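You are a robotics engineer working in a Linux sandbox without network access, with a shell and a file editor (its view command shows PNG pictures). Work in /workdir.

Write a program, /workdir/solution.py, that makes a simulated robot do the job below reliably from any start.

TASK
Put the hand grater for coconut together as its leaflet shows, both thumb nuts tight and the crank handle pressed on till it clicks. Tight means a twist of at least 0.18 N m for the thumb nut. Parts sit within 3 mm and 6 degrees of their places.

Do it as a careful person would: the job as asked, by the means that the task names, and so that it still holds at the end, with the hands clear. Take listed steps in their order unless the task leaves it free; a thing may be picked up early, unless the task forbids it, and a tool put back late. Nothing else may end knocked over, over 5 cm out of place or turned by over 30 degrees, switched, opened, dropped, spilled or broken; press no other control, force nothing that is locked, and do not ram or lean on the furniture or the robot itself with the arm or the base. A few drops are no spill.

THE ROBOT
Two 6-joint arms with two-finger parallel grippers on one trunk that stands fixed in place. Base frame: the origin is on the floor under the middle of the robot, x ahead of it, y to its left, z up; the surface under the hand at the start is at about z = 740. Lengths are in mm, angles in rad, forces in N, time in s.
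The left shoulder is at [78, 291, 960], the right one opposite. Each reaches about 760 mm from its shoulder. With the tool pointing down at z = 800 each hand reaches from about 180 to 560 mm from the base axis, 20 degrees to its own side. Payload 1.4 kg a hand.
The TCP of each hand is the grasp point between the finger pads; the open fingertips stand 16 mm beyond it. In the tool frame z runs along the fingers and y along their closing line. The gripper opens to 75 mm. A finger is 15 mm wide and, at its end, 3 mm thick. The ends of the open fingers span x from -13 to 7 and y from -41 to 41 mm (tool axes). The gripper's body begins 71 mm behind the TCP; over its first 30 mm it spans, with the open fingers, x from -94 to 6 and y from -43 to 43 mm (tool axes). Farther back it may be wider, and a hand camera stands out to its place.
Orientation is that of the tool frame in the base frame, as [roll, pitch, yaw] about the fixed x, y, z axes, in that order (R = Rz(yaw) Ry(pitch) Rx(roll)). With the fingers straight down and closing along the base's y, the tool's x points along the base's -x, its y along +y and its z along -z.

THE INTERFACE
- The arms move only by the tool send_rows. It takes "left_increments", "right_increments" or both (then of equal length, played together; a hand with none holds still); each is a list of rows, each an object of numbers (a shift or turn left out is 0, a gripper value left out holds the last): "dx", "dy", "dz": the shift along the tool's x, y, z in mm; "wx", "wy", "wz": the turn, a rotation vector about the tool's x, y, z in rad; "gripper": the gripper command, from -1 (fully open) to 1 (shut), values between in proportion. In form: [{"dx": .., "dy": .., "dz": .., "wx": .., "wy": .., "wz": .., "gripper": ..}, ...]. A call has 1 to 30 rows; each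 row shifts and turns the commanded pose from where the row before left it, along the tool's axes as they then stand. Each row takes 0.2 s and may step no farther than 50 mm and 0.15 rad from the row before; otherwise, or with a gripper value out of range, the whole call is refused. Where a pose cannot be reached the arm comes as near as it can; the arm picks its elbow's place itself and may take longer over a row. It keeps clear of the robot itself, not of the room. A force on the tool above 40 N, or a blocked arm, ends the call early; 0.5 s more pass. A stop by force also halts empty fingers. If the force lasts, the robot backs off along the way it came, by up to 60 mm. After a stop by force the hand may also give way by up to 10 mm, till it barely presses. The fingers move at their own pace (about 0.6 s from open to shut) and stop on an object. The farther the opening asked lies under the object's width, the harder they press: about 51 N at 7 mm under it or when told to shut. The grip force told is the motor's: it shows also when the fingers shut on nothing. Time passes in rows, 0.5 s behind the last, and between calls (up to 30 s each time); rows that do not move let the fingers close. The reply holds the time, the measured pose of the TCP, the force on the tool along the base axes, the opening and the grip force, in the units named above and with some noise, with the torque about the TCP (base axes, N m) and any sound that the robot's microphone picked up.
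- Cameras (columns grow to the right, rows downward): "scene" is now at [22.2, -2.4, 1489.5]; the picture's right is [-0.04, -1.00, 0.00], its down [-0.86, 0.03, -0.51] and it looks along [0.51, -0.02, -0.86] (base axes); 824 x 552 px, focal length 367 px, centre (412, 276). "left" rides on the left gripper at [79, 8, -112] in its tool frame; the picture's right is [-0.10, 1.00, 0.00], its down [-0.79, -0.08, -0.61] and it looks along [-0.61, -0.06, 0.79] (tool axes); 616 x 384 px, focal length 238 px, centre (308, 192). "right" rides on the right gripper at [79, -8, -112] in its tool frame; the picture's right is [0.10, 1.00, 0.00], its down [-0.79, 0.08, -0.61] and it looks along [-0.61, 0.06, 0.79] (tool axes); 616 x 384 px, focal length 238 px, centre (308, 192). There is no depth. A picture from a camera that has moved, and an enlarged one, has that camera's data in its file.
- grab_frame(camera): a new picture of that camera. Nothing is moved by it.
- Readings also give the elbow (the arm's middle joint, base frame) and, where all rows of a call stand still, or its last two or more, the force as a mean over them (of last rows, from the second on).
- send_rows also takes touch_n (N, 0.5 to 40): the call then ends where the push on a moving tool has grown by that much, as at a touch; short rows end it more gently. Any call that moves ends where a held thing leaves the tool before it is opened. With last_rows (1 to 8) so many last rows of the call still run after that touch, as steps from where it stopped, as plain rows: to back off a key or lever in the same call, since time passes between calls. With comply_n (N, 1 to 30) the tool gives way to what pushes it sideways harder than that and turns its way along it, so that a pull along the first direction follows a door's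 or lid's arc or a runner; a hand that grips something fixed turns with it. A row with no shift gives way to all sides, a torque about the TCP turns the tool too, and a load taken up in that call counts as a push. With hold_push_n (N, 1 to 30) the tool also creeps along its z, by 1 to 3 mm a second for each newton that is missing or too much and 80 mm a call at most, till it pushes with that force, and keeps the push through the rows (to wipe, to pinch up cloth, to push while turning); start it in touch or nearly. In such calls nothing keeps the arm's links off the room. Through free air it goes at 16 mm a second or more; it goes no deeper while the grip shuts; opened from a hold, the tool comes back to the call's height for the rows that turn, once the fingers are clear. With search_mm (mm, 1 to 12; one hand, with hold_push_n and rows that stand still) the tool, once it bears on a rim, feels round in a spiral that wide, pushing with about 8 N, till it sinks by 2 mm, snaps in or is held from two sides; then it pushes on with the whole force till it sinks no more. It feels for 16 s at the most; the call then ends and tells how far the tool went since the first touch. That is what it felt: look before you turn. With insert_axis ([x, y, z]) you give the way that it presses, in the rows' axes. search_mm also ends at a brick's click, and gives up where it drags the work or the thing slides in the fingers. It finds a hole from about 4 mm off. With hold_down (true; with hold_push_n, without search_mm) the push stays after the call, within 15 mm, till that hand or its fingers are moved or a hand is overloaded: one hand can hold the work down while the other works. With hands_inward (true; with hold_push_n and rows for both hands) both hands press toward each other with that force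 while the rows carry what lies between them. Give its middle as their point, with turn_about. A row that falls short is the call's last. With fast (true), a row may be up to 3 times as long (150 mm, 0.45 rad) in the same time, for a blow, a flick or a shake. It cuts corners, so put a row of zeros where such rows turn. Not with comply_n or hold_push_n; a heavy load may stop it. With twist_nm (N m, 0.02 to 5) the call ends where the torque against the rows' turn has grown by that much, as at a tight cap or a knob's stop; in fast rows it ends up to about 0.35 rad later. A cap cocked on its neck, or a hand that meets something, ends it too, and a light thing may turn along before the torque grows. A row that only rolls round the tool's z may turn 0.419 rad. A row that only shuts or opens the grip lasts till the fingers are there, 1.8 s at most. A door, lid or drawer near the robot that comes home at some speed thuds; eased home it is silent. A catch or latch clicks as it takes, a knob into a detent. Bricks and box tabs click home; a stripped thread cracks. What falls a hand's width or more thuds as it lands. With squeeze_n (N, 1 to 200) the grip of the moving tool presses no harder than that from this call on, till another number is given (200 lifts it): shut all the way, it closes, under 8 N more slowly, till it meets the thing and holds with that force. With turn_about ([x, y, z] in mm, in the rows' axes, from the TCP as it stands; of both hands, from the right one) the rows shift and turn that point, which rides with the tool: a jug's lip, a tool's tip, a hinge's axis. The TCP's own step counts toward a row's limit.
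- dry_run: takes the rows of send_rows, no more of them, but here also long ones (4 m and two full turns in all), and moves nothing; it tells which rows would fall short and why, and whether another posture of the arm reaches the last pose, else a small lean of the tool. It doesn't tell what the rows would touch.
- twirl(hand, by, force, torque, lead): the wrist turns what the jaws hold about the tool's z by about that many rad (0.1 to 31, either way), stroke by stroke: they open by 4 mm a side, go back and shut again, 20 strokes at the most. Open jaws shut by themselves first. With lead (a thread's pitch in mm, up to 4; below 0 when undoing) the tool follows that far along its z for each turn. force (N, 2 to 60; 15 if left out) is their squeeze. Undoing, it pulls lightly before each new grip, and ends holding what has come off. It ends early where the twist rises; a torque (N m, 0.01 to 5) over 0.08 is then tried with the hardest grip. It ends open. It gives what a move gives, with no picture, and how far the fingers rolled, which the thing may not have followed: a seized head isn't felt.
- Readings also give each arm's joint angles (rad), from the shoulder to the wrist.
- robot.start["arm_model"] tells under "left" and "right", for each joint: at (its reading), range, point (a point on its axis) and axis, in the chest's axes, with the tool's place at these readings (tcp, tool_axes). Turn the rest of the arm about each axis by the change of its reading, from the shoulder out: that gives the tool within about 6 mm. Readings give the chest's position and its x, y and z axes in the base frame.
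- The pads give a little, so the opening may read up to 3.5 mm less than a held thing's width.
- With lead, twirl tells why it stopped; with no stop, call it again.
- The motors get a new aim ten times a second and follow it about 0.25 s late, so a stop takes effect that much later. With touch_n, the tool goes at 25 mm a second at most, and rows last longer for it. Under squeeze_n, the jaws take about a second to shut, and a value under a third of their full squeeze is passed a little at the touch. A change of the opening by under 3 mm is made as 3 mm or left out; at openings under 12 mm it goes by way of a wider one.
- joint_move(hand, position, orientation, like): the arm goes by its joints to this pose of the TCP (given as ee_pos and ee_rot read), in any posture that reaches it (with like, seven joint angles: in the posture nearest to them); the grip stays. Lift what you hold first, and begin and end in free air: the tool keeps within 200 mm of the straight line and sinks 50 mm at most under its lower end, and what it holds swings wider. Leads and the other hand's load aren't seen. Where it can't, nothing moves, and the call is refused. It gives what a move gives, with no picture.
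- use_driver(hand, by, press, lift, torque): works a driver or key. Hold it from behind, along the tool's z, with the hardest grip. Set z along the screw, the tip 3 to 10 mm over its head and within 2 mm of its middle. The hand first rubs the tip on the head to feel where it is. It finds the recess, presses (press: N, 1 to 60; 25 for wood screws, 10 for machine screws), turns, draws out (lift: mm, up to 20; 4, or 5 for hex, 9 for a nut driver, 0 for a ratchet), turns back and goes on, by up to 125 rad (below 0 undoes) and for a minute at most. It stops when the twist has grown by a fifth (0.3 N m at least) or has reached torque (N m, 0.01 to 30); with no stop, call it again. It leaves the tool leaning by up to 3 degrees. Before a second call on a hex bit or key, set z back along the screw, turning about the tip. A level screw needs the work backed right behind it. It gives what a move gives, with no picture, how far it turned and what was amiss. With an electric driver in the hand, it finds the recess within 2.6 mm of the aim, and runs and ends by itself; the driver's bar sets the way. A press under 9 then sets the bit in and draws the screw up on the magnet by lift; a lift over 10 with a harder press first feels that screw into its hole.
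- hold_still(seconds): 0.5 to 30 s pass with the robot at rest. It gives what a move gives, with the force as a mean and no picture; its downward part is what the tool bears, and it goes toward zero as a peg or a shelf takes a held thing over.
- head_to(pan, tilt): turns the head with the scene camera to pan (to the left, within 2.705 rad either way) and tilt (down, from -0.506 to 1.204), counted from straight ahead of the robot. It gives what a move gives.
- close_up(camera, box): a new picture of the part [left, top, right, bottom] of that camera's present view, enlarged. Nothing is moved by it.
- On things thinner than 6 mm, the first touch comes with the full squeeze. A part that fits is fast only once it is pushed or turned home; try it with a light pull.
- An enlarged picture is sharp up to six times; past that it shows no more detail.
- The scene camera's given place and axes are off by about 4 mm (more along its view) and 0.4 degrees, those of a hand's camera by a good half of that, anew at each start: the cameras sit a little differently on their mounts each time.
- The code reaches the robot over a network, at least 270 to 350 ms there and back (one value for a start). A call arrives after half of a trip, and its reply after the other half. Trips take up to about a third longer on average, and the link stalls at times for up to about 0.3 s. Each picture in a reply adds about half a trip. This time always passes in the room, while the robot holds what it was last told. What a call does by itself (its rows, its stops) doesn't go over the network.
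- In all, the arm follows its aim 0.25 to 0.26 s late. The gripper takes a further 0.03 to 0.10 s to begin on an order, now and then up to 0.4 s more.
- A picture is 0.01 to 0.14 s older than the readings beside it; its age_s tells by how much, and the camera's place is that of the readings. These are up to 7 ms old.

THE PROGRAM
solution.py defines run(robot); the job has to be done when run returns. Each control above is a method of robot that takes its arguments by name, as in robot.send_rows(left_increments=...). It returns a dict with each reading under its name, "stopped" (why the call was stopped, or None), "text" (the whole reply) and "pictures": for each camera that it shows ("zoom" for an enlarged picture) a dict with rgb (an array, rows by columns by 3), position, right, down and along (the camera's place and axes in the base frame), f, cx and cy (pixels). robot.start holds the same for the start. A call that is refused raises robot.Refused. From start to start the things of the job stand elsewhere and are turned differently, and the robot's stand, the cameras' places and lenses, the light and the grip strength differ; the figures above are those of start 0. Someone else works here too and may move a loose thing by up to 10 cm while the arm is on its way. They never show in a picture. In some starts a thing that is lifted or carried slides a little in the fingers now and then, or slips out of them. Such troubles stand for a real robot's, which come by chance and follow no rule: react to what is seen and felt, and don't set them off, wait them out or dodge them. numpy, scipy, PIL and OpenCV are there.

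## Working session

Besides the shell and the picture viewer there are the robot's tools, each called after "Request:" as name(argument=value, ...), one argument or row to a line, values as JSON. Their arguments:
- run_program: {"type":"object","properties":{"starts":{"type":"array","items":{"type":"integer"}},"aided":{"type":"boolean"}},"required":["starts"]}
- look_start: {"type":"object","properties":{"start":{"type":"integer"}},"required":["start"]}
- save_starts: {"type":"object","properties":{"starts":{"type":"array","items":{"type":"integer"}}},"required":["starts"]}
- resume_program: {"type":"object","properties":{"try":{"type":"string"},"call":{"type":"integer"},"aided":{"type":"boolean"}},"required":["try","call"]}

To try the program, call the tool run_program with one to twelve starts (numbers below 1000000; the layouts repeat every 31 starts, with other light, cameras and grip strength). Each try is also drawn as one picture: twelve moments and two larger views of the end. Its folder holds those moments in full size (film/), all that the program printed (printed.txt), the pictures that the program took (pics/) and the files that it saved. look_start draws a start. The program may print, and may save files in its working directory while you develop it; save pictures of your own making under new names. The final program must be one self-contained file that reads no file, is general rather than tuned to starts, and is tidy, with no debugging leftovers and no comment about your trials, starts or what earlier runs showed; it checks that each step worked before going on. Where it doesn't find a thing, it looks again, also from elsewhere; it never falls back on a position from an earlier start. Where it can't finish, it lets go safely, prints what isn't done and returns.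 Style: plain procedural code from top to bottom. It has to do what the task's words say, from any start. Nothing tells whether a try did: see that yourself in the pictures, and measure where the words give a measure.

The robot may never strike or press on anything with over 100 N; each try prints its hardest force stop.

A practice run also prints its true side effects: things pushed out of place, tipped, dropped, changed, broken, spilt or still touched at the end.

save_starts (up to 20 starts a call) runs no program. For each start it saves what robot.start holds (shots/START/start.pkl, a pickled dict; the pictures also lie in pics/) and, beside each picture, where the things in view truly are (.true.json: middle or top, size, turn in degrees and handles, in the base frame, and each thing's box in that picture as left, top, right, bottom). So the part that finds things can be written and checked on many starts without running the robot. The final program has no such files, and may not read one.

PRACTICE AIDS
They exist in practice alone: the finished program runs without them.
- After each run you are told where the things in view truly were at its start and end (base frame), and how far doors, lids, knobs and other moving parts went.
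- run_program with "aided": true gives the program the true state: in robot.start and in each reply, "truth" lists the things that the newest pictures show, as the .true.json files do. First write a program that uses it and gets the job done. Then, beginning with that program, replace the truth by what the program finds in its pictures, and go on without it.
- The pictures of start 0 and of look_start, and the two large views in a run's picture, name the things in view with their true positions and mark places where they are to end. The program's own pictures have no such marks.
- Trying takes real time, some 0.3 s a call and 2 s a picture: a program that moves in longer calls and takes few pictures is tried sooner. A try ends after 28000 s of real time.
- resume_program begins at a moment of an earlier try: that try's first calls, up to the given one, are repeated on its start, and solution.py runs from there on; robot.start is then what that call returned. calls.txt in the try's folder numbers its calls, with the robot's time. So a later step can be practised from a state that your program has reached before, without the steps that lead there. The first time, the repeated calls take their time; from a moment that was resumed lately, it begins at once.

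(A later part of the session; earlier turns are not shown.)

```bash
cd /workdir; cat src/m0_head.py src/m3_arms.py src/m7_handle.py
```

```text
"""Puts the hand grater for coconut together in the order of its leaflet.

The hand cameras find the parts and measure them against models of their edges. Each measure also
corrects a model of how the soft arms' true poses differ from their readings. Lengths are in mm.
"""
from functools import lru_cache
from itertools import product
from types import SimpleNamespace as Bag

import cv2
import numpy as np
from numpy.linalg import inv, norm
from scipy.spatial.transform import Rotation

TABLE = 740.
HANDS = ('left', 'right')
PAINTS = ('red', 'brass', 'black', 'steel', 'wood')
UP = np.array([0., 0., 1.])
DEG = np.pi / 180

# What is known while the program runs; run() fills it.
now = Bag()


class Trouble(Exception):
    """A move did not go as meant."""


# ---------------------------------------------------------------- the arms

ARM_BASE = {'left': pose((60, 300, 960)), 'right': pose((60, -300, 960))}
UPPER_ARM, FOREARM, WRIST, CROOK = 264., 252.3, 73.8, .2402
TCP = np.array([44., 0., 166.6])
JOINT_LOW = np.array([-2.58, -1.536, CROOK, -1.536, -1.536, -2.059])
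JOINT_HIGH = np.array([2.58, 2.059, 3.054, 1.536, 1.536, 2.059])
STIFFNESS = np.array([80., 80., 80., 10., 10., 10.]) * 1000


def chain(q):
    """The tool's pose over the arm's base."""
    return (pose(w=(0, 0, q[0])) @ pose((20, 0, 0), (0, q[1], 0)) @ pose((0, 0, UPPER_ARM), (0, q[2] - CROOK, 0))
            @ pose((0, 0, FOREARM), (0, q[3] + CROOK, 0)) @ pose((0, 0, WRIST), (q[4], 0, 0))
            @ pose(w=(0, 0, q[5])) @ pose(TCP))


def joints(T):
    """The joint angles for a tool pose, or a stack of them, over the arm's base. Out of reach, the elbow overstretches."""
    W, x, z = apply(T, -TCP), T[..., :3, 0], T[..., :3, 2]
    turn = np.arctan2(W[..., 1], W[..., 0])
    c, s = np.cos(turn), np.sin(turn)
    lean = np.arctan2(z[..., 0] * c + z[..., 1] * s, z[..., 2]) % (2 * np.pi)
    r, h = np.hypot(W[..., 0], W[..., 1]) - 20 - WRIST * np.sin(lean), W[..., 2] - WRIST * np.cos(lean)
    k = (r * r + h * h - UPPER_ARM ** 2 - FOREARM ** 2) / (2 * UPPER_ARM * FOREARM)
    bend = np.arccos(np.clip(k, -1, 1))
    shoulder = np.arctan2(r, h) - np.arctan2(FOREARM * np.sin(bend), UPPER_ARM + FOREARM * np.cos(bend))
    ex = np.stack([np.cos(lean) * c, np.cos(lean) * s, -np.sin(lean)], -1)
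    return np.stack([turn, shoulder, bend + CROOK - np.sqrt(2 * np.maximum(k - 1, 0)), lean - shoulder - bend - CROOK,
                     np.arcsin(np.clip(z[..., 0] * s - z[..., 1] * c, -1, 1)),
                     np.arctan2(np.sum(x * np.cross(z, ex), -1), np.sum(x * ex, -1))], -1)


def wind_up(T, push):
    """How far the joints give when the tool, at a pose or a stack of poses over the arm's base, pushes with a force."""
    slopes = np.stack([joints(T @ twist(d)) - joints(T) for d in np.eye(6) * 1e-6], -2) / 1e-6
    force = np.einsum('...ji,...j->...i', T[..., :3, :3], push)
    return np.einsum('...ij,...j->...i', np.linalg.pinv(slopes)[..., :3], force) / STIFFNESS


def finger_solids(opening):
    solids = [box(-97, 12, -46, 46, -90, -61)]
    for s in (1, -1):
        rings = [[(x, s * (opening / 2 + y), z) for x, y in ((6, 0), (6, thick), (back, thick), (back, 0))]
                 for z, back, thick in ((16, -8, 3), (0, -19, 5), (-15, -33, 9), (-33, -50, 17), (-53, -94, 24), (-63, -94, 24))]
        solids += [loft(pair) for pair in zip(rings, rings[1:])]
    return solids


@lru_cache(None)
def gripper_shape(opening):
    """The fingers, the motor, and the camera on its rod."""
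    return shape(finger_solids(opening) + [box(-98, -8, -34, 34, -215, -90), box(-8, 66, -17, 17, -134, -106),
                                           box(66, 109, -29, 29, -139, -96)], step=6.)


# ---------------------------------------------------------------- what is known, as one Kalman filter
#
# For each hand: steady errors of its joints, passing errors of its joints, a shift of its base and a shift
# of its camera. For each part: a shift from its noted pose, which is told on the table, the frame or a hand.

SLOT = {name: slice(a, a + n) for name, a, n in
        [(hand, 24 * i, 24) for i, hand in enumerate(HANDS)] + [(name, 48 + 6 * i, 6) for i, name in enumerate(NAMES)]}
PASSING = np.array([.25, .3, .3, .4, .45, .6]) * DEG


def read_pose(reply, hand):
    return pose(reply[hand + '_ee_pos'], Rotation.from_euler('xyz', reply[hand + '_ee_rot']).as_rotvec())


def camera_pose(picture):
    u, _, v = np.linalg.svd(np.c_[picture['right'], picture['down'], picture['along']])
    return axes(*(u @ v).T, picture['position'])


def begin(robot):
    start = robot.start
    now.robot, now.reply, now.heard = robot, start, ''
    now.parts, now.unsure, now.lost, now.pan_is_home = {}, {}, set(), False
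    now.daring = now.lenience = 0.
    now.grip, now.picked_at, now.bare_sag, now.way_back, now.failed = {}, {}, {}, {}, []
    now.ground = np.full(CELLS, TABLE)
    now.x = np.zeros(SLOT[NAMES[-1]].stop)
    now.P = np.zeros((len(now.x), len(now.x)))
    now.read = {hand: read_pose(start, hand) for hand in HANDS}
    now.mount = {hand: inv(now.read[hand]) @ camera_pose(start['pictures'][hand]) for hand in HANDS}
    now.lens = {name: Bag(f=p['f'], centre=np.array([p['cx'], p['cy']]), size=np.array(p['rgb'].shape[1::-1]))
                for name, p in start['pictures'].items()}
    now.seen_at = {hand: read_joints(hand) for hand in HANDS}
    now.order, now.sag = dict(now.seen_at), {hand: Bag(by=np.zeros(6), at=np.zeros(6)) for hand in HANDS}
    for hand in HANDS:
        now.P[SLOT[hand], SLOT[hand]] = np.diag(np.r_[[2.5 * DEG] * 6, PASSING, [25] * 3, [DEG] * 3, [2] * 3, [.3 * DEG] * 3] ** 2)
        H = slope(lambda: tool(hand), [hand])
        absorb(H, np.diag([1 / 12 ** 2] * 3 + [0] * 3), np.zeros(6))


def read_joints(hand):
    return joints(inv(ARM_BASE[hand]) @ now.read[hand])


def arm_errors(hand):
    k = now.x[SLOT[hand]]
    return ARM_BASE[hand] @ twist(k[12:18]), k[:6] + k[6:12]


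def tool(hand):
    """Where the tool truly is."""
    base, errors = arm_errors(hand)
    return base @ chain(read_joints(hand) + errors)


def mount(hand):
    return now.mount[hand] @ twist(now.x[SLOT[hand]][18:])


def camera(hand):
    return tool(hand) @ mount(hand)


def least_bend(hand, turn):
    """An arm near its full stretch is unsteady. The shift of its base counts toward the stretch."""
    x, y = now.x[SLOT[hand]][12:14]
    return CROOK + 2 * np.arccos((505 - np.maximum(x * np.cos(turn) + y * np.sin(turn), -6)) / (UPPER_ARM + FOREARM))


def joint_room(hand, T, push=None):
    """How far the joints stay from their limits (rad) at a true tool pose, or at each of a stack of them."""
    base, errors = arm_errors(hand)
    true = joints(inv(base) @ T) + (0 if push is None else wind_up(inv(base) @ T, push))
    room = np.minimum(true - errors - JOINT_LOW, JOINT_HIGH - true + errors)
    room[..., 2] = np.minimum(room[..., 2], (true[..., 2] - least_bend(hand, true[..., 0])) / 2 + .04)
    return room.min(-1)


def where(name):
    """The pose of a part, a tool or the table."""
    if name == 'table':
        return np.eye(4)
    return tool(name) if name in HANDS else where(now.parts[name].on) @ relative(name)


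def relative(name):
    return now.parts[name].pose @ twist(now.x[SLOT[name]])


def spread(mm, rad):
    """The doubt in a pose, as a covariance, from its spread along and about the axes."""
    return np.diag(np.r_[np.broadcast_to(mm, 3), np.broadcast_to(rad, 3)] ** 2)


def seen_from(T, doubt):
    """A doubt in the axes of the pose T."""
    back = inv(T)
    change = np.kron(np.eye(2), back[:3, :3])
    change[:3, 3:] = np.cross(back[:3, 3], back[:3, :3].T).T
    return change @ doubt @ change.T


def flat_spread(T, mm, rad):
    """The doubt in the pose T of a thing that may have slid and turned on a level face."""
    return seen_from(shifted(T, -T[:3, 3]), spread((mm, mm, .15), (.002, .002, rad)))


def grip_spread(T, mm, rad):
    """The doubt in the pose T, in a tool's axes, of a thing that may have slid and turned between the pads."""
    return seen_from(T, spread((mm, .1 + mm / 8, mm), (rad / 4, rad, rad / 4)))


def note(name, on, T, doubt):
    """Note a part anew at the pose T on its carrier, with that much doubt in its own axes."""
    now.parts[name] = Bag(on=on, pose=T, shape=SHAPES[kind_of(name)])
    k = SLOT[name]
    now.x[k] = now.P[k] = now.P[:, k] = 0
    now.P[k, k] = doubt


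def doubt_more(name, doubt):
    now.P[SLOT[name], SLOT[name]] += doubt


def slope(pose_now, names):
    """How a pose changes, in its own axes, with the filter's numbers for these hands and parts."""
    H, back = np.zeros((6, len(now.x))), inv(pose_now())
    for name in set(names) & set(SLOT):
        for i in range(SLOT[name].start, SLOT[name].stop):
            now.x[i] += 1e-6
            D = back @ pose_now() / 1e-6
            now.x[i] -= 1e-6
            H[:, i] = D[0, 3], D[1, 3], D[2, 3], D[2, 1], D[0, 2], D[1, 0]
    return H


def absorb(H, weight, pull):
    """Take in a measure of a pose, given by its information matrix and vector."""
    gain = now.P @ H.T @ inv(np.eye(6) + weight @ H @ now.P @ H.T)
    now.x += gain @ pull
    now.P -= gain @ weight @ H @ now.P
    now.P = (now.P + now.P.T) / 2


def fade(hand):
    """The passing errors of the joints change as the arm moves."""
    q = read_joints(hand)
    moved = norm(q - now.seen_at[hand])
    keep = np.exp(-moved / 1.2 - .1 * min(1, moved / .03))
    k = slice(SLOT[hand].start + 6, SLOT[hand].start + 12)
    now.x[k] *= keep
    now.P[k] *= keep
    now.P[:, k] *= keep
    now.P[k, k] += np.diag(PASSING ** 2) * (1 - keep ** 2)
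    now.seen_at[hand] = q


# ---------------------------------------------------------------- picking up and letting go

EMPTY = 1.  # shut fingers read less than this opening


def park(hand):
    """Draw a hand back to its own side."""
    side = 1 if hand == 'left' else -1
    goal = ARM_BASE[hand] @ chain([side * .9, -.1, 1.75, 1.4, 0, 0])
    if gap(tool(hand), goal)[0] > 60:
        travel(hand, goal)


def clear_of(name, T, width):
    """How far back from the tool pose T, at which they hold a part, the fingers are clear of it."""
    body = [(now.parts[name].shape, where(name))]
    return next((back for back in range(20, 60, 4) if hand_room(backed(T, back), max(width - 4, 0), body) > 8), 60)


def reach_for(hand, name, grip):
    """Bring the open fingers round a part; before they come near it, look and correct till they are in line."""
    def ahead(back):
        return backed(where(name) @ grip.T, back)

    mouth = clear_of(name, ahead(0), grip.width)
    park(other(hand))
    if hover(hand, ahead(max(AHEAD, mouth + 10)), grip.opening):
        must_see(hand, name)
    now.failed.append((hand, ahead(0)))
    approach(hand, ahead(max(AHEAD, mouth + 10)), grip.opening)
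    must_see(hand, name)
    for _ in range(4):
        ease_in_air(hand, ahead(mouth))
        must_see(hand, name)
        off = untwist(inv(tool(hand)) @ ahead(mouth))
        say('reach', mouth, off[:3], off[3:] / DEG)
        if abs(off[1]) < (grip.opening - grip.width) / 6 and norm(off[:3]) < 6:
            break
    ease(hand, ahead(0), step=12., shake=.6)


def pick(hand, name, grip):
    reach_for(hand, name, grip)
    T = twist(untwist(inv(tool(hand)) @ where(name) @ grip.T) * (1, 0, 1, 0, 1, 0)) @ inv(grip.T)
    set_grip(hand, 0, squeeze_n=200)
    if not max(grip.width - 4.5, EMPTY) < opening_of(hand) < grip.width + 3:
        raise Trouble(f'the fingers did not close well on the {name}')
    now.grip[hand], now.picked_at[hand], now.bare_sag[hand] = grip, tool(hand), Bag(**vars(now.sag[hand]))
    note(name, hand, T, grip_spread(T, 1.5, .035))
    under_platform = off_platform(apply(where(name), now.parts[name].shape.dots) + UP * 35).min() < 6
    now.way_back[hand] = shifted(tool(hand), (90, 0, 12) if under_platform else UP * 35)
    if under_platform:
        slide(hand, shifted(tool(hand), UP * 12), step=8.)
    slide(hand, now.way_back[hand], step=15.)
    must_see(hand, name)
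    now.failed.pop()


def let_go(hand, on):
    """Stop pushing, open the fingers and draw back; the part is then noted on the table or the frame."""
    name, T = held_by(hand), tool(hand)
    note(name, on, inv(where(on)) @ where(name), spread(1.5, .03))
    back = clear_of(name, T, now.grip[hand].width)
    now.way_back[hand] = backed(T, back if back > 34 and joint_room(hand, backed(T, back)) > .02 else 34)
    slide(hand, T)
    set_grip(hand, now.grip[hand].loose)
    now.sag[hand] = now.bare_sag[hand]
    slide(hand, now.way_back.pop(hand), step=10.)


def aim(hand, goal, shift=0):
    """The tool's pose that brings its part to the goal, which is told on the frame or the table."""
    return shifted(where(goal.on) @ goal.pose, shift) @ inv(relative(held_by(hand)))


def miss(name, goal):
    """Where a part is, in the axes of its goal's carrier: its shift from the goal and its turn."""
    T = inv(where(goal.on)) @ where(name)
    return T[:3, 3] - goal.pose[:3, 3], rotvec(T[:3, :3] @ goal.pose[:3, :3].T)


def put_down(hand, goal):
    """Set the held part down on the table."""
    name = held_by(hand)
    approach(hand, aim(hand, goal, goal.above))
    look(hand, name)
    ease_in_air(hand, aim(hand, goal, UP * 8), step=12.)
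    look(hand, name)
    ease(hand, aim(hand, goal), -UP * 2.5, step=6.)
    look(hand, name)
    let_go(hand, 'table')
    T = shifted(goal.pose, (where(name)[:3, 3] - goal.pose[:3, 3]) * (1, 1, 0))
    note(name, 'table', T, flat_spread(T, 60, .3))
    absorb(slope(lambda: inv(tool(hand)) @ where(name), [hand, name]), inv(spread(2.5, .04)), np.zeros(6))


def move(name, plan):
    """Take a part to another place on the table."""
    say('MOVE', name, plan.hand, round(plan.cost, 2), untwist(plan.grip.T), level(plan.goal.T))
    if held_by(plan.hand) != name:
        pick(plan.hand, name, plan.grip)
    put_down(plan.hand, plan.goal)
    must_see(plan.hand, name)


def move_aside(name, keep_clear):
    plan = set_down_plan(name, spots(name, keep_clear))
    if not plan:
        raise Trouble(f'there is no other place for the {name}')
    move(name, plan)


def cells_near(P, mm):
    return norm(CELL_MIDDLES[..., :2] - P[:2], axis=-1) < mm


def make_way(name, planner):
    """Where the planner finds nothing for a part: move another that is in the way, or else allow narrower margins."""
    for blocker in [n for n, part in now.parts.items() if part.on == 'table' and n not in (name, 'frame')]:
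        part, home = now.parts[blocker], now.parts[blocker].pose
        part.pose = shifted(home, (2000, 0, 0))
        helps = planner()
        part.pose = home
        if helps:
            return move_aside(blocker, cells_near(where(blocker)[:3, 3], 70) | cells_near(where(name)[:3, 3], 130))
    near = cells_near(where(name)[:3, 3], 130) | cells_near(where('frame')[:3, 3], 230)
    now.ground = np.where(near, cv2.erode(now.ground, np.ones((3, 3))), now.ground)
    now.daring = min(now.daring + .2, 1)


def move_for(name, goals):
    """A plan that sets a part down, or up, on its way to one of the goals; or None."""
    usual = OUTLINES[kind_of(name)][0]
    return relay(name, goals, usual) or lies_as(name) is not usual and (relay(name, goals) or turn_up(name))


def fetch(name, goals):
    """Have a part in hand for one of the goals. Where no grip suits both ends, set it down elsewhere first."""
    for _ in range(5):
        plan = choose(name, goals())
        if plan:
            say('PLAN', name, plan.hand, round(plan.cost, 2), untwist(plan.grip.T), untwist(plan.goal.pose))
            if held_by(plan.hand) != name:
                pick(plan.hand, name, plan.grip)
            return plan
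        plan = move_for(name, goals())
        if plan:
            move(name, plan)
        else:
            make_way(name, lambda: choose(name, goals()) or move_for(name, goals()))
    raise Trouble(f'no grip takes the {name} to its place')


# ---------------------------------------------------------------- putting a part into a fit

def toward(goal):
    return where(goal.on)[:3, :3] @ goal.way


def left_to_go(name, goal):
    return -miss(name, goal)[0] @ goal.way


def mouth_of(name, goal):
    """How far before its goal a part begins to come near what is there."""
    things = [(now.parts[n].shape, where(n)) for n in now.parts if n == 'frame' or now.parts[n].on == 'frame']
    T = where(goal.on) @ goal.pose
    return next((back for back in np.arange(goal.far, 0, -1.)
                 if room_for(now.parts[name].shape, shifted(T, -toward(goal) * back), things, 8.) < 6), 0)


def line_up(hand, goal, back, mm, deg):
    """Hold the part that far before its goal, and look and correct till it is in line."""
    name = held_by(hand)
    for tries in range(7):
        ease_in_air(hand, aim(hand, goal, -toward(goal) * back), step=15.)
        must_see(hand, name, goal.on)
        off, turned = miss(name, goal)
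        say('line up', off, turned / DEG)
        if max(norm(np.cross(off, goal.way)) / mm, norm(turned) / (deg * DEG)) < 1 + .15 * tries:
            break


def advance(hand, goal, back, push):
    """Ease the part on till it is that far before its goal, pushing so hard. Tells by how much it fell short."""
    name = held_by(hand)
    ease(hand, aim(hand, goal, -toward(goal) * back), toward(goal) * push, step=8.)
    doubt_more(name, grip_spread(relative(name), .3, .012))
    must_see(hand, name, goal.on)
    say('advance', back, push, miss(name, goal)[0], miss(name, goal)[1] / DEG)
    return left_to_go(name, goal) - back


def stir(hand, goal):
    """Press a part that has caught lightly on, and feel round for the way in. Friction makes the spiral narrower."""
    way = toward(goal)
    T = aim(hand, goal, way * (2 - left_to_go(held_by(hand), goal)))
    across = unit(np.cross(way, (1, 1, 1)))
    play(hand, [order_for(hand, shifted(T, rot(way * .66 * k) @ across * (3.5 + .18 * k)), way) for k in range(29)])


def work_in(hand, goal, back, pushes, near):
    """Bring the part that far before its goal, with these pushes in turn. Tells whether it got there."""
    for tries, push in enumerate(pushes):
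        if tries == 1:
            stir(hand, goal)
        short = advance(hand, goal, back, push)
        if short < -3.5 - 3 * bool(back) or norm(np.cross(miss(held_by(hand), goal)[0], goal.way)) > 6:
            return False
        if short < near:
            return True
    return False


def peek(hand, goal):
    """A wide part hides its place, so look at that from one side first."""
    places = [shifted(aim(hand, goal, goal.above) @ pose((0, side, 0)), UP * 20) for side in (130, -130)]
    for T in sorted(places, key=lambda T: gap(T, tool(hand))[0]):
        T = arm_errors(hand)[0] @ chain(within_reach(hand, T))
        if min(hand_room(T, 75, obstacles()), room_for(SHAPES['hopper'], T @ relative('hopper'), obstacles())) > 12:
            travel(hand, T)
            must_see(hand, 'hopper', 'frame')
            if fitted('frame'):
                return
    now.lost.add('frame')
    raise Trouble(f'the {hand} camera does not find the frame')


def put_in(hand, goal, mm, deg, pushes=(1.5, 3, 5, 8), near=1.2):
    """Carry the held part to a fit and put it in.

    Where it catches, draw it back and line it up anew, also a little nearer or farther: the camera judges that worst.
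    """
    name = held_by(hand)
    if name == 'hopper':
        peek(hand, goal)
    approach(hand, aim(hand, goal, goal.above))
    ease_in_air(hand, aim(hand, goal, goal.above))
    must_see(hand, name, goal.on)
    mouth = mouth_of(name, goal)
    sight = goal.pose[:3, 3] - (inv(where(goal.on)) @ camera(hand))[:3, 3]
    farther = unit(sight - goal.way * (sight @ goal.way))
    say('mouth', mouth)
    for aside in (0, 1.5, -1.5, 0, 3, -3):
        mark = Bag(**{**vars(goal), 'pose': shifted(goal.pose, farther * aside)})
        line_up(hand, mark, mouth, mm, deg)
        if (all(work_in(hand, mark, back, (0, 1, 2.5), 3) for back in np.arange(mouth - 11, 4, -25))
                and work_in(hand, mark, 0, pushes, near)):
            return
        slide(hand, shifted(tool(hand), toward(goal) * (left_to_go(name, goal) - mouth - 2)), step=10.)
    raise Trouble(f'the {name} does not go in')
```

```bash
cd /workdir; cat src/m8_steps.py src/m9_run.py
```

```text
# ---------------------------------------------------------------- the catch pan

def pan_goals():
    """The gripper is too wide for the walls, so the pan is set down short, if need be with its far end raised."""
    goals = [goal_on('frame', S @ pose((0, -72, 22.5), (pitch * DEG, 0, 0)) @ pose((0, 72 - short, 0)) @ turn,
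                     S[:3, :3] @ (0, -45, 120), pitch / 25 + short / 100)
             for S in HALF_TURNS for turn in HALF_TURNS for short in (30, 36, 44, 53) for pitch in (0, 8, 15)]
    others = obstacles(['pan', 'frame'])
    return [goal for goal in goals if room_for(SHAPES['pan'], goal.T, others) > 3]


def nudge_plan(ends):
    """A hand and a pose, on the pan, in which shut fingers press on its floor while the pan has these poses."""
    things, best = obstacles(['pan']), None
    for y in (0, 15, -15, 30, -30):
        for tip in grips_at((0, y, 0), (1, 0, 0), 0, 0, tilts=range(-45, 46, 5), beyond=16, cost=abs(y) / 60):
            tip.T = shifted(tip.T, UP * (3 - apply(tip.T, gripper_shape(0).corners)[:, 2].min()))
            for hand in HANDS:
                cost = tip.cost + strain(hand, [S @ T for S in ends for T in (tip.T, backed(tip.T, 50))]) + bad_luck(hand, ends[0] @ tip.T)
                if cost < (best.cost if best else np.inf):
                    cost += sum(crowding([shifted(S @ tip.T, UP * 8), backed(S @ tip.T, 50)], 0, things + [(SHAPES['pan'], S)])
                                for S in ends)
                    if cost < (best.cost if best else np.inf):
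                        best = Bag(hand=hand, T=tip.T, cost=cost)
    return best


def pan_home():
    return pose((0, 0, 18)) @ HALF_TURNS[int(relative('pan')[0, 0] < 0)]


def note_pan(shift, mm, ridge):
    """Note the pan anew, shifted on the frame: with one end on the ridge at that side (1 or -1), or flat (0)."""
    T = inv(where('frame')) @ shifted(where('pan'), shift)
    y = ridge * max(ridge * T[1, 3], 2.5) if ridge else np.clip(T[1, 3], -2, 2)
    tilt = 4.5 / (132 - min(abs(y), 60)) * ridge
    T = pose((T[0, 3], y, 18 + 65 * abs(tilt)), (tilt, 0, 0)) @ pose(w=(0, 0, np.arctan2(T[1, 0], T[0, 0])))
    note('pan', 'frame', T, spread((min(mm, 2.5), mm if ridge else 1.5, .2), (.003, .003, .025)))


def pan_ridge():
    """The side at which the pan is seen to lie on a ridge, or 0."""
    lean, height = relative('pan')[1, 2], relative('pan')[2, 3] - 18
    return -np.sign(lean) * (abs(lean) > .55 * DEG and height + 65 * abs(lean) > .9)


def pan_within(mm):
    off, turned = miss('pan', goal_on('frame', pan_home(), UP))
    return norm(off[:2]) < mm and abs(off[2]) < 1.2 and abs(turned[2]) < 4 * DEG and not pan_ridge()


def nudge_pan(hand, tip, force=3.5):
    """Press on the pan's floor, draw the pan off the ridge and up to the other one, then to the middle."""
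    def way_home():
        return where('frame')[:3, :3] @ (miss('pan', goal_on('frame', pan_home(), UP))[0] * (-1, -1, 0))

    ease(hand, tip, -UP * force, step=5.)
    look(hand, 'pan', 'frame')
    turned, friction = tool(hand)[:3, :3].T, 2.
    for tries in range(12):
        way, ridge, before = way_home(), pan_ridge(), tool(hand)[:3, 3]
        say('pan', rel('pan'), 'friction', round(friction, 1), 'tip', (inv(where('pan')) @ tool(hand))[:3, 3])
        if norm(way) < 1 + .06 * tries and not ridge:
            break
        last = ridge and norm(way) < 22
        step = way - where('frame')[:3, 1] * ridge * 9 if last else way * min(1, 25 / norm(way), 1 - 8 * abs(ridge) / norm(way))
        ease(hand, axes(*turned, before + step), unit(step) * friction - UP * force, step=5.)
        moved = (tool(hand)[:3, 3] - before) * (1, 1, 0)
        note_pan(moved, 1 + .3 * norm(moved), 0 if last else ridge)
        look(hand, 'pan', 'frame')
        if not last:
            friction = np.clip(friction + np.clip(.25 * (step - way + way_home()) @ unit(step), -.6, .6), 0, 4)
    here = axes(*turned, tool(hand)[:3, 3])
    ease(hand, here, shake=.7)
    slide(hand, shifted(here, UP * 20), step=8.)
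    note_pan(0, 1.5, pan_ridge())
    must_see(hand, 'pan', 'frame')


def centre_pan():
    """Look at the pan from close by and, unless it lies flat in the middle, bring it there."""
    plan = nudge_plan([where('pan'), where('frame') @ pan_home()])
    if not plan:
        raise Trouble('no hand reaches into the pan')
    say('nudge', plan.hand, plan.cost, untwist(plan.T))

    def tip():
        return where('frame') @ axes(*pan_home()[:3, :3].T, relative('pan')[:3, 3]) @ plan.T

    park(other(plan.hand))
    now.failed.append((plan.hand, tip()))
    approach(plan.hand, backed(tip(), 50), 0)
    must_see(plan.hand, 'pan', 'frame')
    ease_in_air(plan.hand, shifted(tip(), UP * 8), step=15.)
    must_see(plan.hand, 'pan', 'frame')
    now.failed.pop()
    say('pan before', rel('pan'))
    if not pan_within(1.7):
        nudge_pan(plan.hand, tip())
    say('pan after', rel('pan'))
    slide(plan.hand, backed(tip(), 50))
    now.pan_is_home = pan_within(2.2)
    if not now.pan_is_home:
        raise Trouble('the pan is not in the middle')


def lay_pan():
    plan = fetch('pan', pan_goals)
    put_in(plan.hand, plan.goal, 1.2, 1., near=2.5)
    let_go(plan.hand, 'frame')
    note_pan(0, 2.5, np.sign(relative('pan')[1, 3]))
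    must_see(plan.hand, 'pan', 'frame')


# ---------------------------------------------------------------- blocks, roller, hopper and pusher

def seat(name, goals, deg=1., near=1.2):
    """Put a part in from above, let it go and see that it stays there. One that does not counts as loose again."""
    if now.parts[name].on != 'frame':
        plan = fetch(name, goals)
        put_in(plan.hand, plan.goal, .8, deg, near=near)
        now.last_goal = plan.goal
        let_go(plan.hand, 'frame')
        must_see(plan.hand, name, 'frame')
    off, turned = miss(name, now.last_goal)
    say('seated', name, off, turned / DEG)
    if abs(off[2]) > near + 1 or norm(off) > 6:
        note(name, 'table', where(name), spread(1.5, .03))
        raise Trouble(f'the {name} is not down in its place')
    note(name, 'frame', inv(where('frame')) @ where(now.last_goal.on) @ now.last_goal.pose, spread(.7, .01))


def free_sides(kind):
    """The ends of the frame that still lack a block, or a nut, as half turns."""
    taken = [np.sign(relative(n)[0, 3]) for n, part in now.parts.items() if kind_of(n) == kind and part.on == 'frame']
    return [S for S in HALF_TURNS if np.sign(S[0, 0]) not in taken]


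def block_goals():
    return [goal_on('frame', S @ pose((60, 0, 82)) @ turn, UP * 68) for S in free_sides('block') for turn in HALF_TURNS]


def roller_goals():
    """The long end goes to a side at which the crank can be pressed on."""
    goals = []
    for S in HALF_TURNS:
        cost = min(crank_cost(S), 20)
        goals += [goal_on('frame', S @ pose((0, 0, 100)) @ turn, UP * 62, cost) for turn in spins((1, 0, 0), 15)]
    return [goal for goal in goals if goal.cost < min(g.cost for g in goals) + 1.1]


def hopper_goals():
    return [goal_on('frame', S @ pose((0, 0, 128)), UP * 40) for S in HALF_TURNS]


def pusher_goals():
    return [goal_on('hopper', S @ pose((0, 0, 5.5)), UP * 64) for S in HALF_TURNS]


# ---------------------------------------------------------------- the thumb nuts

NUT_LOOSE, NUT_TIGHT, PITCH = 137., 130.4, 1.


def nut_goals():
    return [goal_on('frame', S @ pose((60, 55, NUT_LOOSE)) @ turn, UP * 30) for S in free_sides('nut') for turn in spins(UP, 15)]


def stroke_plan(name):
    """The hand, the grip and the arc of angles with which a nut on its stud is turned fastest, or None."""
    best, angles, things = None, np.arange(0, 720, 5), obstacles([name])
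    turns = where('frame') @ pose((*relative(name)[:2, 3], NUT_TIGHT)) @ np.array(spins(UP, 5))
    for tilt in range(-70, 31, 10):
        grip = grips_at((0, 0, 22.5), (0, 1, 0), 26.8, 42, tilts=[tilt], beyond=7)[0]
        T, clear = turns @ grip.T, {}
        for hand in HANDS:
            good = strain(hand, [T, shifted(T, UP * 8), backed(T, 25)]) < .95
            if best and good.sum() * 5 <= best.worth:
                continue
            for k in np.flatnonzero(good):
                if k not in clear:
                    clear[k] = hand_room(T[k], grip.opening, things) > 3
                good[k] = clear[k]
            run = 0
            for angle, fine in zip(angles, np.tile(good, 2)):
                run = run + 5 if fine else 0
                worth = min(run - 5, 150) * (1 - abs(tilt) / 250)
                if worth > (best.worth if best else 15) and blindness(hand, T[angle // 5 % 72], grip.opening, name, turns[0], things) < 1.2:
                    best = Bag(hand=hand, grip=grip, first=angle, last=angle - min(run - 5, 150), worth=worth)
    return best


def tighten(name):
    """Turn a nut down its stud stroke by stroke, till it is seen to be seated and withstands a firm twist."""
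    place = relative(name)[:3, 3]
    place = np.array([60 * np.sign(place[0]), 55 * np.sign(place[0]), np.clip(place[2], NUT_TIGHT, NUT_LOOSE)])
    note(name, 'frame', pose(place), spread((.5, .5, 1.5), .005))
    plan = stroke_plan(name)
    if not plan:
        make_way(name, lambda: stroke_plan(name))
        raise Trouble(f'no hand can turn the {name}')
    say('STROKES', plan.hand, plan.first, plan.last, untwist(plan.grip.T))
    hand = plan.hand

    def at(angle):
        return where('frame') @ pose(relative(name)[:3, 3], UP * angle * DEG) @ plan.grip.T

    def arc(start, end, step, push=None):
        count = int(abs(end - start) / step) + 2
        return [now.order[hand]] + [order_for(hand, at(angle), push) for angle in np.linspace(start, end, count)[1:29]]

    park(other(hand))
    approach(hand, backed(at(plan.first), 25), plan.grip.opening)
    must_see(hand, name, 'frame')
    turned, unseen, resisted, stuck = 0., np.inf, False, 0
    while turned < 12 * 360 and stuck < 5:
        if unseen > 280 or resisted:
            ease_in_air(hand, at(plan.first), step=12.)
            doubt_more('frame', flat_spread(where('frame'), 1.5, .015))
            must_see(hand, name, 'frame')
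            unseen = 0
        final = resisted and relative(name)[2, 3] < NUT_TIGHT + 3
        if final:
            resisted = play(hand, arc(plan.first, max(plan.last, plan.first - 55), 2.), 0, 'torque', twist_nm=.4, squeeze_n=35)
        else:
            stroke = arc(plan.first, plan.last, 8., -UP * 1.5 * (relative(name)[2, 3] > NUT_LOOSE - 1.5))
            resisted = play(hand, stroke, 0, 'torque', twist_nm=.25, squeeze_n=20)
        if abs(opening_of(hand) - plan.grip.width) > 4:
            raise Trouble(f'the fingers did not close well on the {name}')
        R = where('frame')[:3, :3].T @ tool(hand)[:3, :3] @ plan.grip.T[:3, :3].T
        by = (plan.first - np.arctan2(R[1, 0], R[0, 0]) / DEG + 30) % 360 - 30
        if resisted: say('stroke', round(turned), round(by), final, resisted, rel(name)[2], now.reply[hand + '_torque'])
        if final and resisted:
            set_grip(hand, plan.grip.opening)
            return slide(hand, backed(tool(hand), 25), step=10.)
        turned, unseen, stuck = turned + by, unseen + by, stuck + 1 if by < 10 else 0
        now.parts[name].pose[2, 3] -= min(PITCH * by / 360, relative(name)[2, 3] - NUT_TIGHT)
        doubt_more(name, spread((0, 0, by / 150), 0))
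        play(hand, arc(plan.first - by, plan.first, 8.), plan.grip.opening)
    raise Trouble(f'the {name} does not get tight')


def fit_nut(name):
    if now.parts[name].on != 'frame':
        plan = fetch(name, nut_goals)
        put_in(plan.hand, plan.goal, .8, 1.5, pushes=(1, 2, 3), near=2.5)
        let_go(plan.hand, 'frame')
    tighten(name)


# ---------------------------------------------------------------- the crank

CRANK_LOOSE, CRANK_HOME = 88., 86.5


def crank_side():
    return HALF_TURNS[int(relative('roller')[0, 0] < 0)]


def crank_zone(S):
    return footprint(Bag(corners=box(70, 175, -75, 75, 0, 1).corners), where('frame') @ S)


def pusher_in_way(S):
    return (crank_zone(S) & footprint(SHAPES['pusher'], where('pusher'))).any()


def crank_goals(S=None):
    """The crank slides freely up to here; S is the half turn that leads to the roller's long end."""
    S = crank_side() if S is None else S
    goals = [goal_on('frame', S @ pose((CRANK_LOOSE, 0, 100)) @ turn, S[:3, :3] @ (40, 0, 0), (1 - turn[2, 2]) / 3, push=25.)
             for turn in spins((1, 0, 0), 15)]
    return [goal for goal in goals if min(room_for(SHAPES['crank'], shifted(goal.T, goal.above * k), []) for k in (0, 1)) > 4]


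def crank_cost(S):
    """What it will cost to press the crank on at that end of the frame."""
    goals, grips = crank_goals(S), [grip for grip in GRIPS['crank'] if over_table(resting('crank', lies_as('crank')), grip)]
    things = [(SHAPES[kind], where('frame') @ pose(p)) for kind, p in (
        ('frame', (0, 0, 0)), ('hopper', (0, 0, 128)), ('nut', (60, 55, NUT_TIGHT)), ('nut', (-60, -55, NUT_TIGHT)))]
    costs = put_costs(grips, goals, HANDS).min(0)
    for k, g in zip(*np.unravel_index(np.argsort(costs, axis=None)[:40], costs.shape)):
        cost = costs[k, g] + crowding(put_poses(goals[k], grips[g]), grips[g].loose, things)
        if cost < np.inf:
            return cost + (0 if choose('crank', goals) else 1) + pusher_in_way(S)
    return np.inf


def press_home(hand, goal):
    """Press the held crank on in short pushes, each firmer than the last, till it clicks."""
    now.heard = ''
    for force in (22, 23.5, 25, 27, 29):
        rest, firm, peak = [order_for(hand, aim(hand, goal), toward(goal) * f) for f in (2, 16, force)]
        rise = paced([now.order[hand], firm], 20.) + [firm] + paced([firm, peak], 20.) + [peak] * 2
        play(hand, rise + paced([peak, rest], 30.), ends_by='blocked')
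        say('pressed', force, now.heard)
        if 'snap' in now.heard or 'click' in now.heard:
            return
        doubt_more('frame', flat_spread(where('frame'), 3, .01))
        doubt_more('crank', grip_spread(relative('crank'), 1, .02))
        must_see(hand, 'crank', 'frame')
    raise Trouble('the crank does not click')


def fit_crank(_):
    if pusher_in_way(crank_side()):
        move_aside('pusher', crank_zone(crank_side()))
    plan = fetch('crank', crank_goals)
    put_in(plan.hand, plan.goal, 1., 1., pushes=(3, 6), near=2.5)
    press_home(plan.hand, plan.goal)
    doubt_more('frame', flat_spread(where('frame'), 2, .01))
    look(plan.hand, 'crank', 'frame')
    now.heard = ''
    let_go(plan.hand, 'frame')
    note('crank', 'frame', crank_side() @ pose((CRANK_HOME, 0, 100)), spread(1.5, (.2, .02, .02)))
    if 'thud' in now.heard:
        must_see(plan.hand, 'crank')
# ---------------------------------------------------------------- after a trouble

def put_back(hand):
    """Lower what a hand holds, in whatever pose, to where it was picked up."""
    name = held_by(hand)
    approach(hand, shifted(now.picked_at[hand], UP * 35))
    ease(hand, shifted(now.picked_at[hand], UP * 2), step=6., shake=.5)
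    now.grip[hand] = Bag(width=opening_of(hand), loose=opening_of(hand) + 14)
    let_go(hand, 'table')
    now.lost.add(name)


def draw_back(hand):
    """Bring a hand out of wherever it is, and see whether and how it still holds its part."""
    name = held_by(hand)
    if name:
        call('hold_still', seconds=.8)
        doubt_more(name, grip_spread(relative(name), 3, .08))
        now.lost.discard(name)
        if opening_of(hand) < EMPTY:
            note(name, 'table', where(name), spread(1, .01))
            now.sag[hand] = now.bare_sag[hand]
            now.lost.add(name)
    if hand in now.way_back:
        if not held_by(hand):
            slide(hand, tool(hand))
            set_grip(hand, opening_of(hand) + 14)
        slide(hand, now.way_back.pop(hand), step=12.)
    if held_by(hand) and not look(hand, name):
        put_back(hand)


def find_frame(places):
    """Look for a frame that has been moved; what is on it has gone along."""
    riders = {name: now.parts.pop(name) for name in list(now.parts) if now.parts[name].on == 'frame'}
    before = now.parts.pop('frame')
    try:
        for hand, T in places:
            look_from(hand, T)
            look(hand)
            if spot(now.view, 'frame', OUTLINES['frame']):
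                for rider in riders.values():
                    rider.pose = HALF_TURNS[int(where('frame')[:3, 0] @ before.pose[:3, 0] < 0)] @ rider.pose
                return
    finally:
        now.parts = {'frame': before, **riders, **now.parts}
    raise Trouble('the frame cannot be found')


def find_again(name):
    """Look for a lost part from high up: first where it was, then all around."""
    near = where(name)[:3, 3]
    in_air = now.parts[name].on == 'table' and apply(where(name), now.parts[name].shape.corners)[:, 2].min() > TABLE + 6
    places = sorted(viewpoints(), key=lambda place: -seen_well(*place, near) + norm(place[1][:3, 3] - near) / 1000)
    for hand, T in places[:0 if in_air else 2 if now.parts[name].on == 'table' else 5]:
        look_from(hand, T)
        if look(hand, name):
            return
    if name == 'frame':
        return find_frame(places[:6])
    del now.parts[name]
    survey(near=near)


def recover(afresh):
    for hand in HANDS:
        draw_back(hand)
        if afresh and held_by(hand):
            now.failed.append((hand, now.picked_at[hand]))
            put_back(hand)
    while now.lost:
        find_again(now.lost.pop())
    survey()


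def persist(step, name):
    """Do a step; after a trouble, learn anew how things stand and try again, every third time with a new grip."""
    now.daring = now.lenience = 0.
    for tries in range(8):
        try:
            if tries:
                recover(tries % 3 == 0)
            return step(name)
        except (Trouble, ValueError) as why:
            print(f'{name}: {why}')
            say('TROUBLE', name, why, '' if isinstance(why, Trouble) else __import__('traceback').format_exc())
    raise Trouble(f'the {name} could not be fitted')


def finish():
    """Set down what is still held, and take the hands away."""
    for hand in HANDS:
        try:
            draw_back(hand)
            if held_by(hand):
                plan = set_down_plan(held_by(hand), spots(held_by(hand)))
                if plan:
                    put_down(hand, plan.goal)
            park(hand)
        except Trouble as why:
            print(why)


# ---------------------------------------------------------------- the job

def find_parts(_):
    first = [(hand, viewpoint(hand, *place)) for hand in HANDS for place in ((25, 0, 0), (30, 1, 95), (25, 1, -95), (-20, 1, 0))]
    map_table(survey(first))


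STEPS = [('parts', find_parts),
         ('pan', fit_pan),
         ('frame', bring_frame),
         ('block 1', lambda name: seat(name, block_goals)),
         ('block 2', lambda name: seat(name, block_goals)),
         ('frame', bring_frame),
         ('roller', fit_roller),
         ('hopper', lambda name: seat(name, hopper_goals, .5, 3.)),
         ('nut 1', fit_nut),
         ('nut 2', fit_nut),
         ('crank', fit_crank),
         ('pusher', lambda name: seat(name, pusher_goals))]


def run(robot):
    begin(robot)
    to_do = list(STEPS)
    try:
        while to_do:
            name, step = to_do[0]
            persist(step, name)
            say('DONE', name)
            to_do.pop(0)
    except Exception as why:
        print(why)
        say('GIVE UP', __import__('traceback').format_exc())
    finish()
    print('Not done: ' + ', '.join(name for name, _ in to_do) if to_do else 'The grater is put together.')
```

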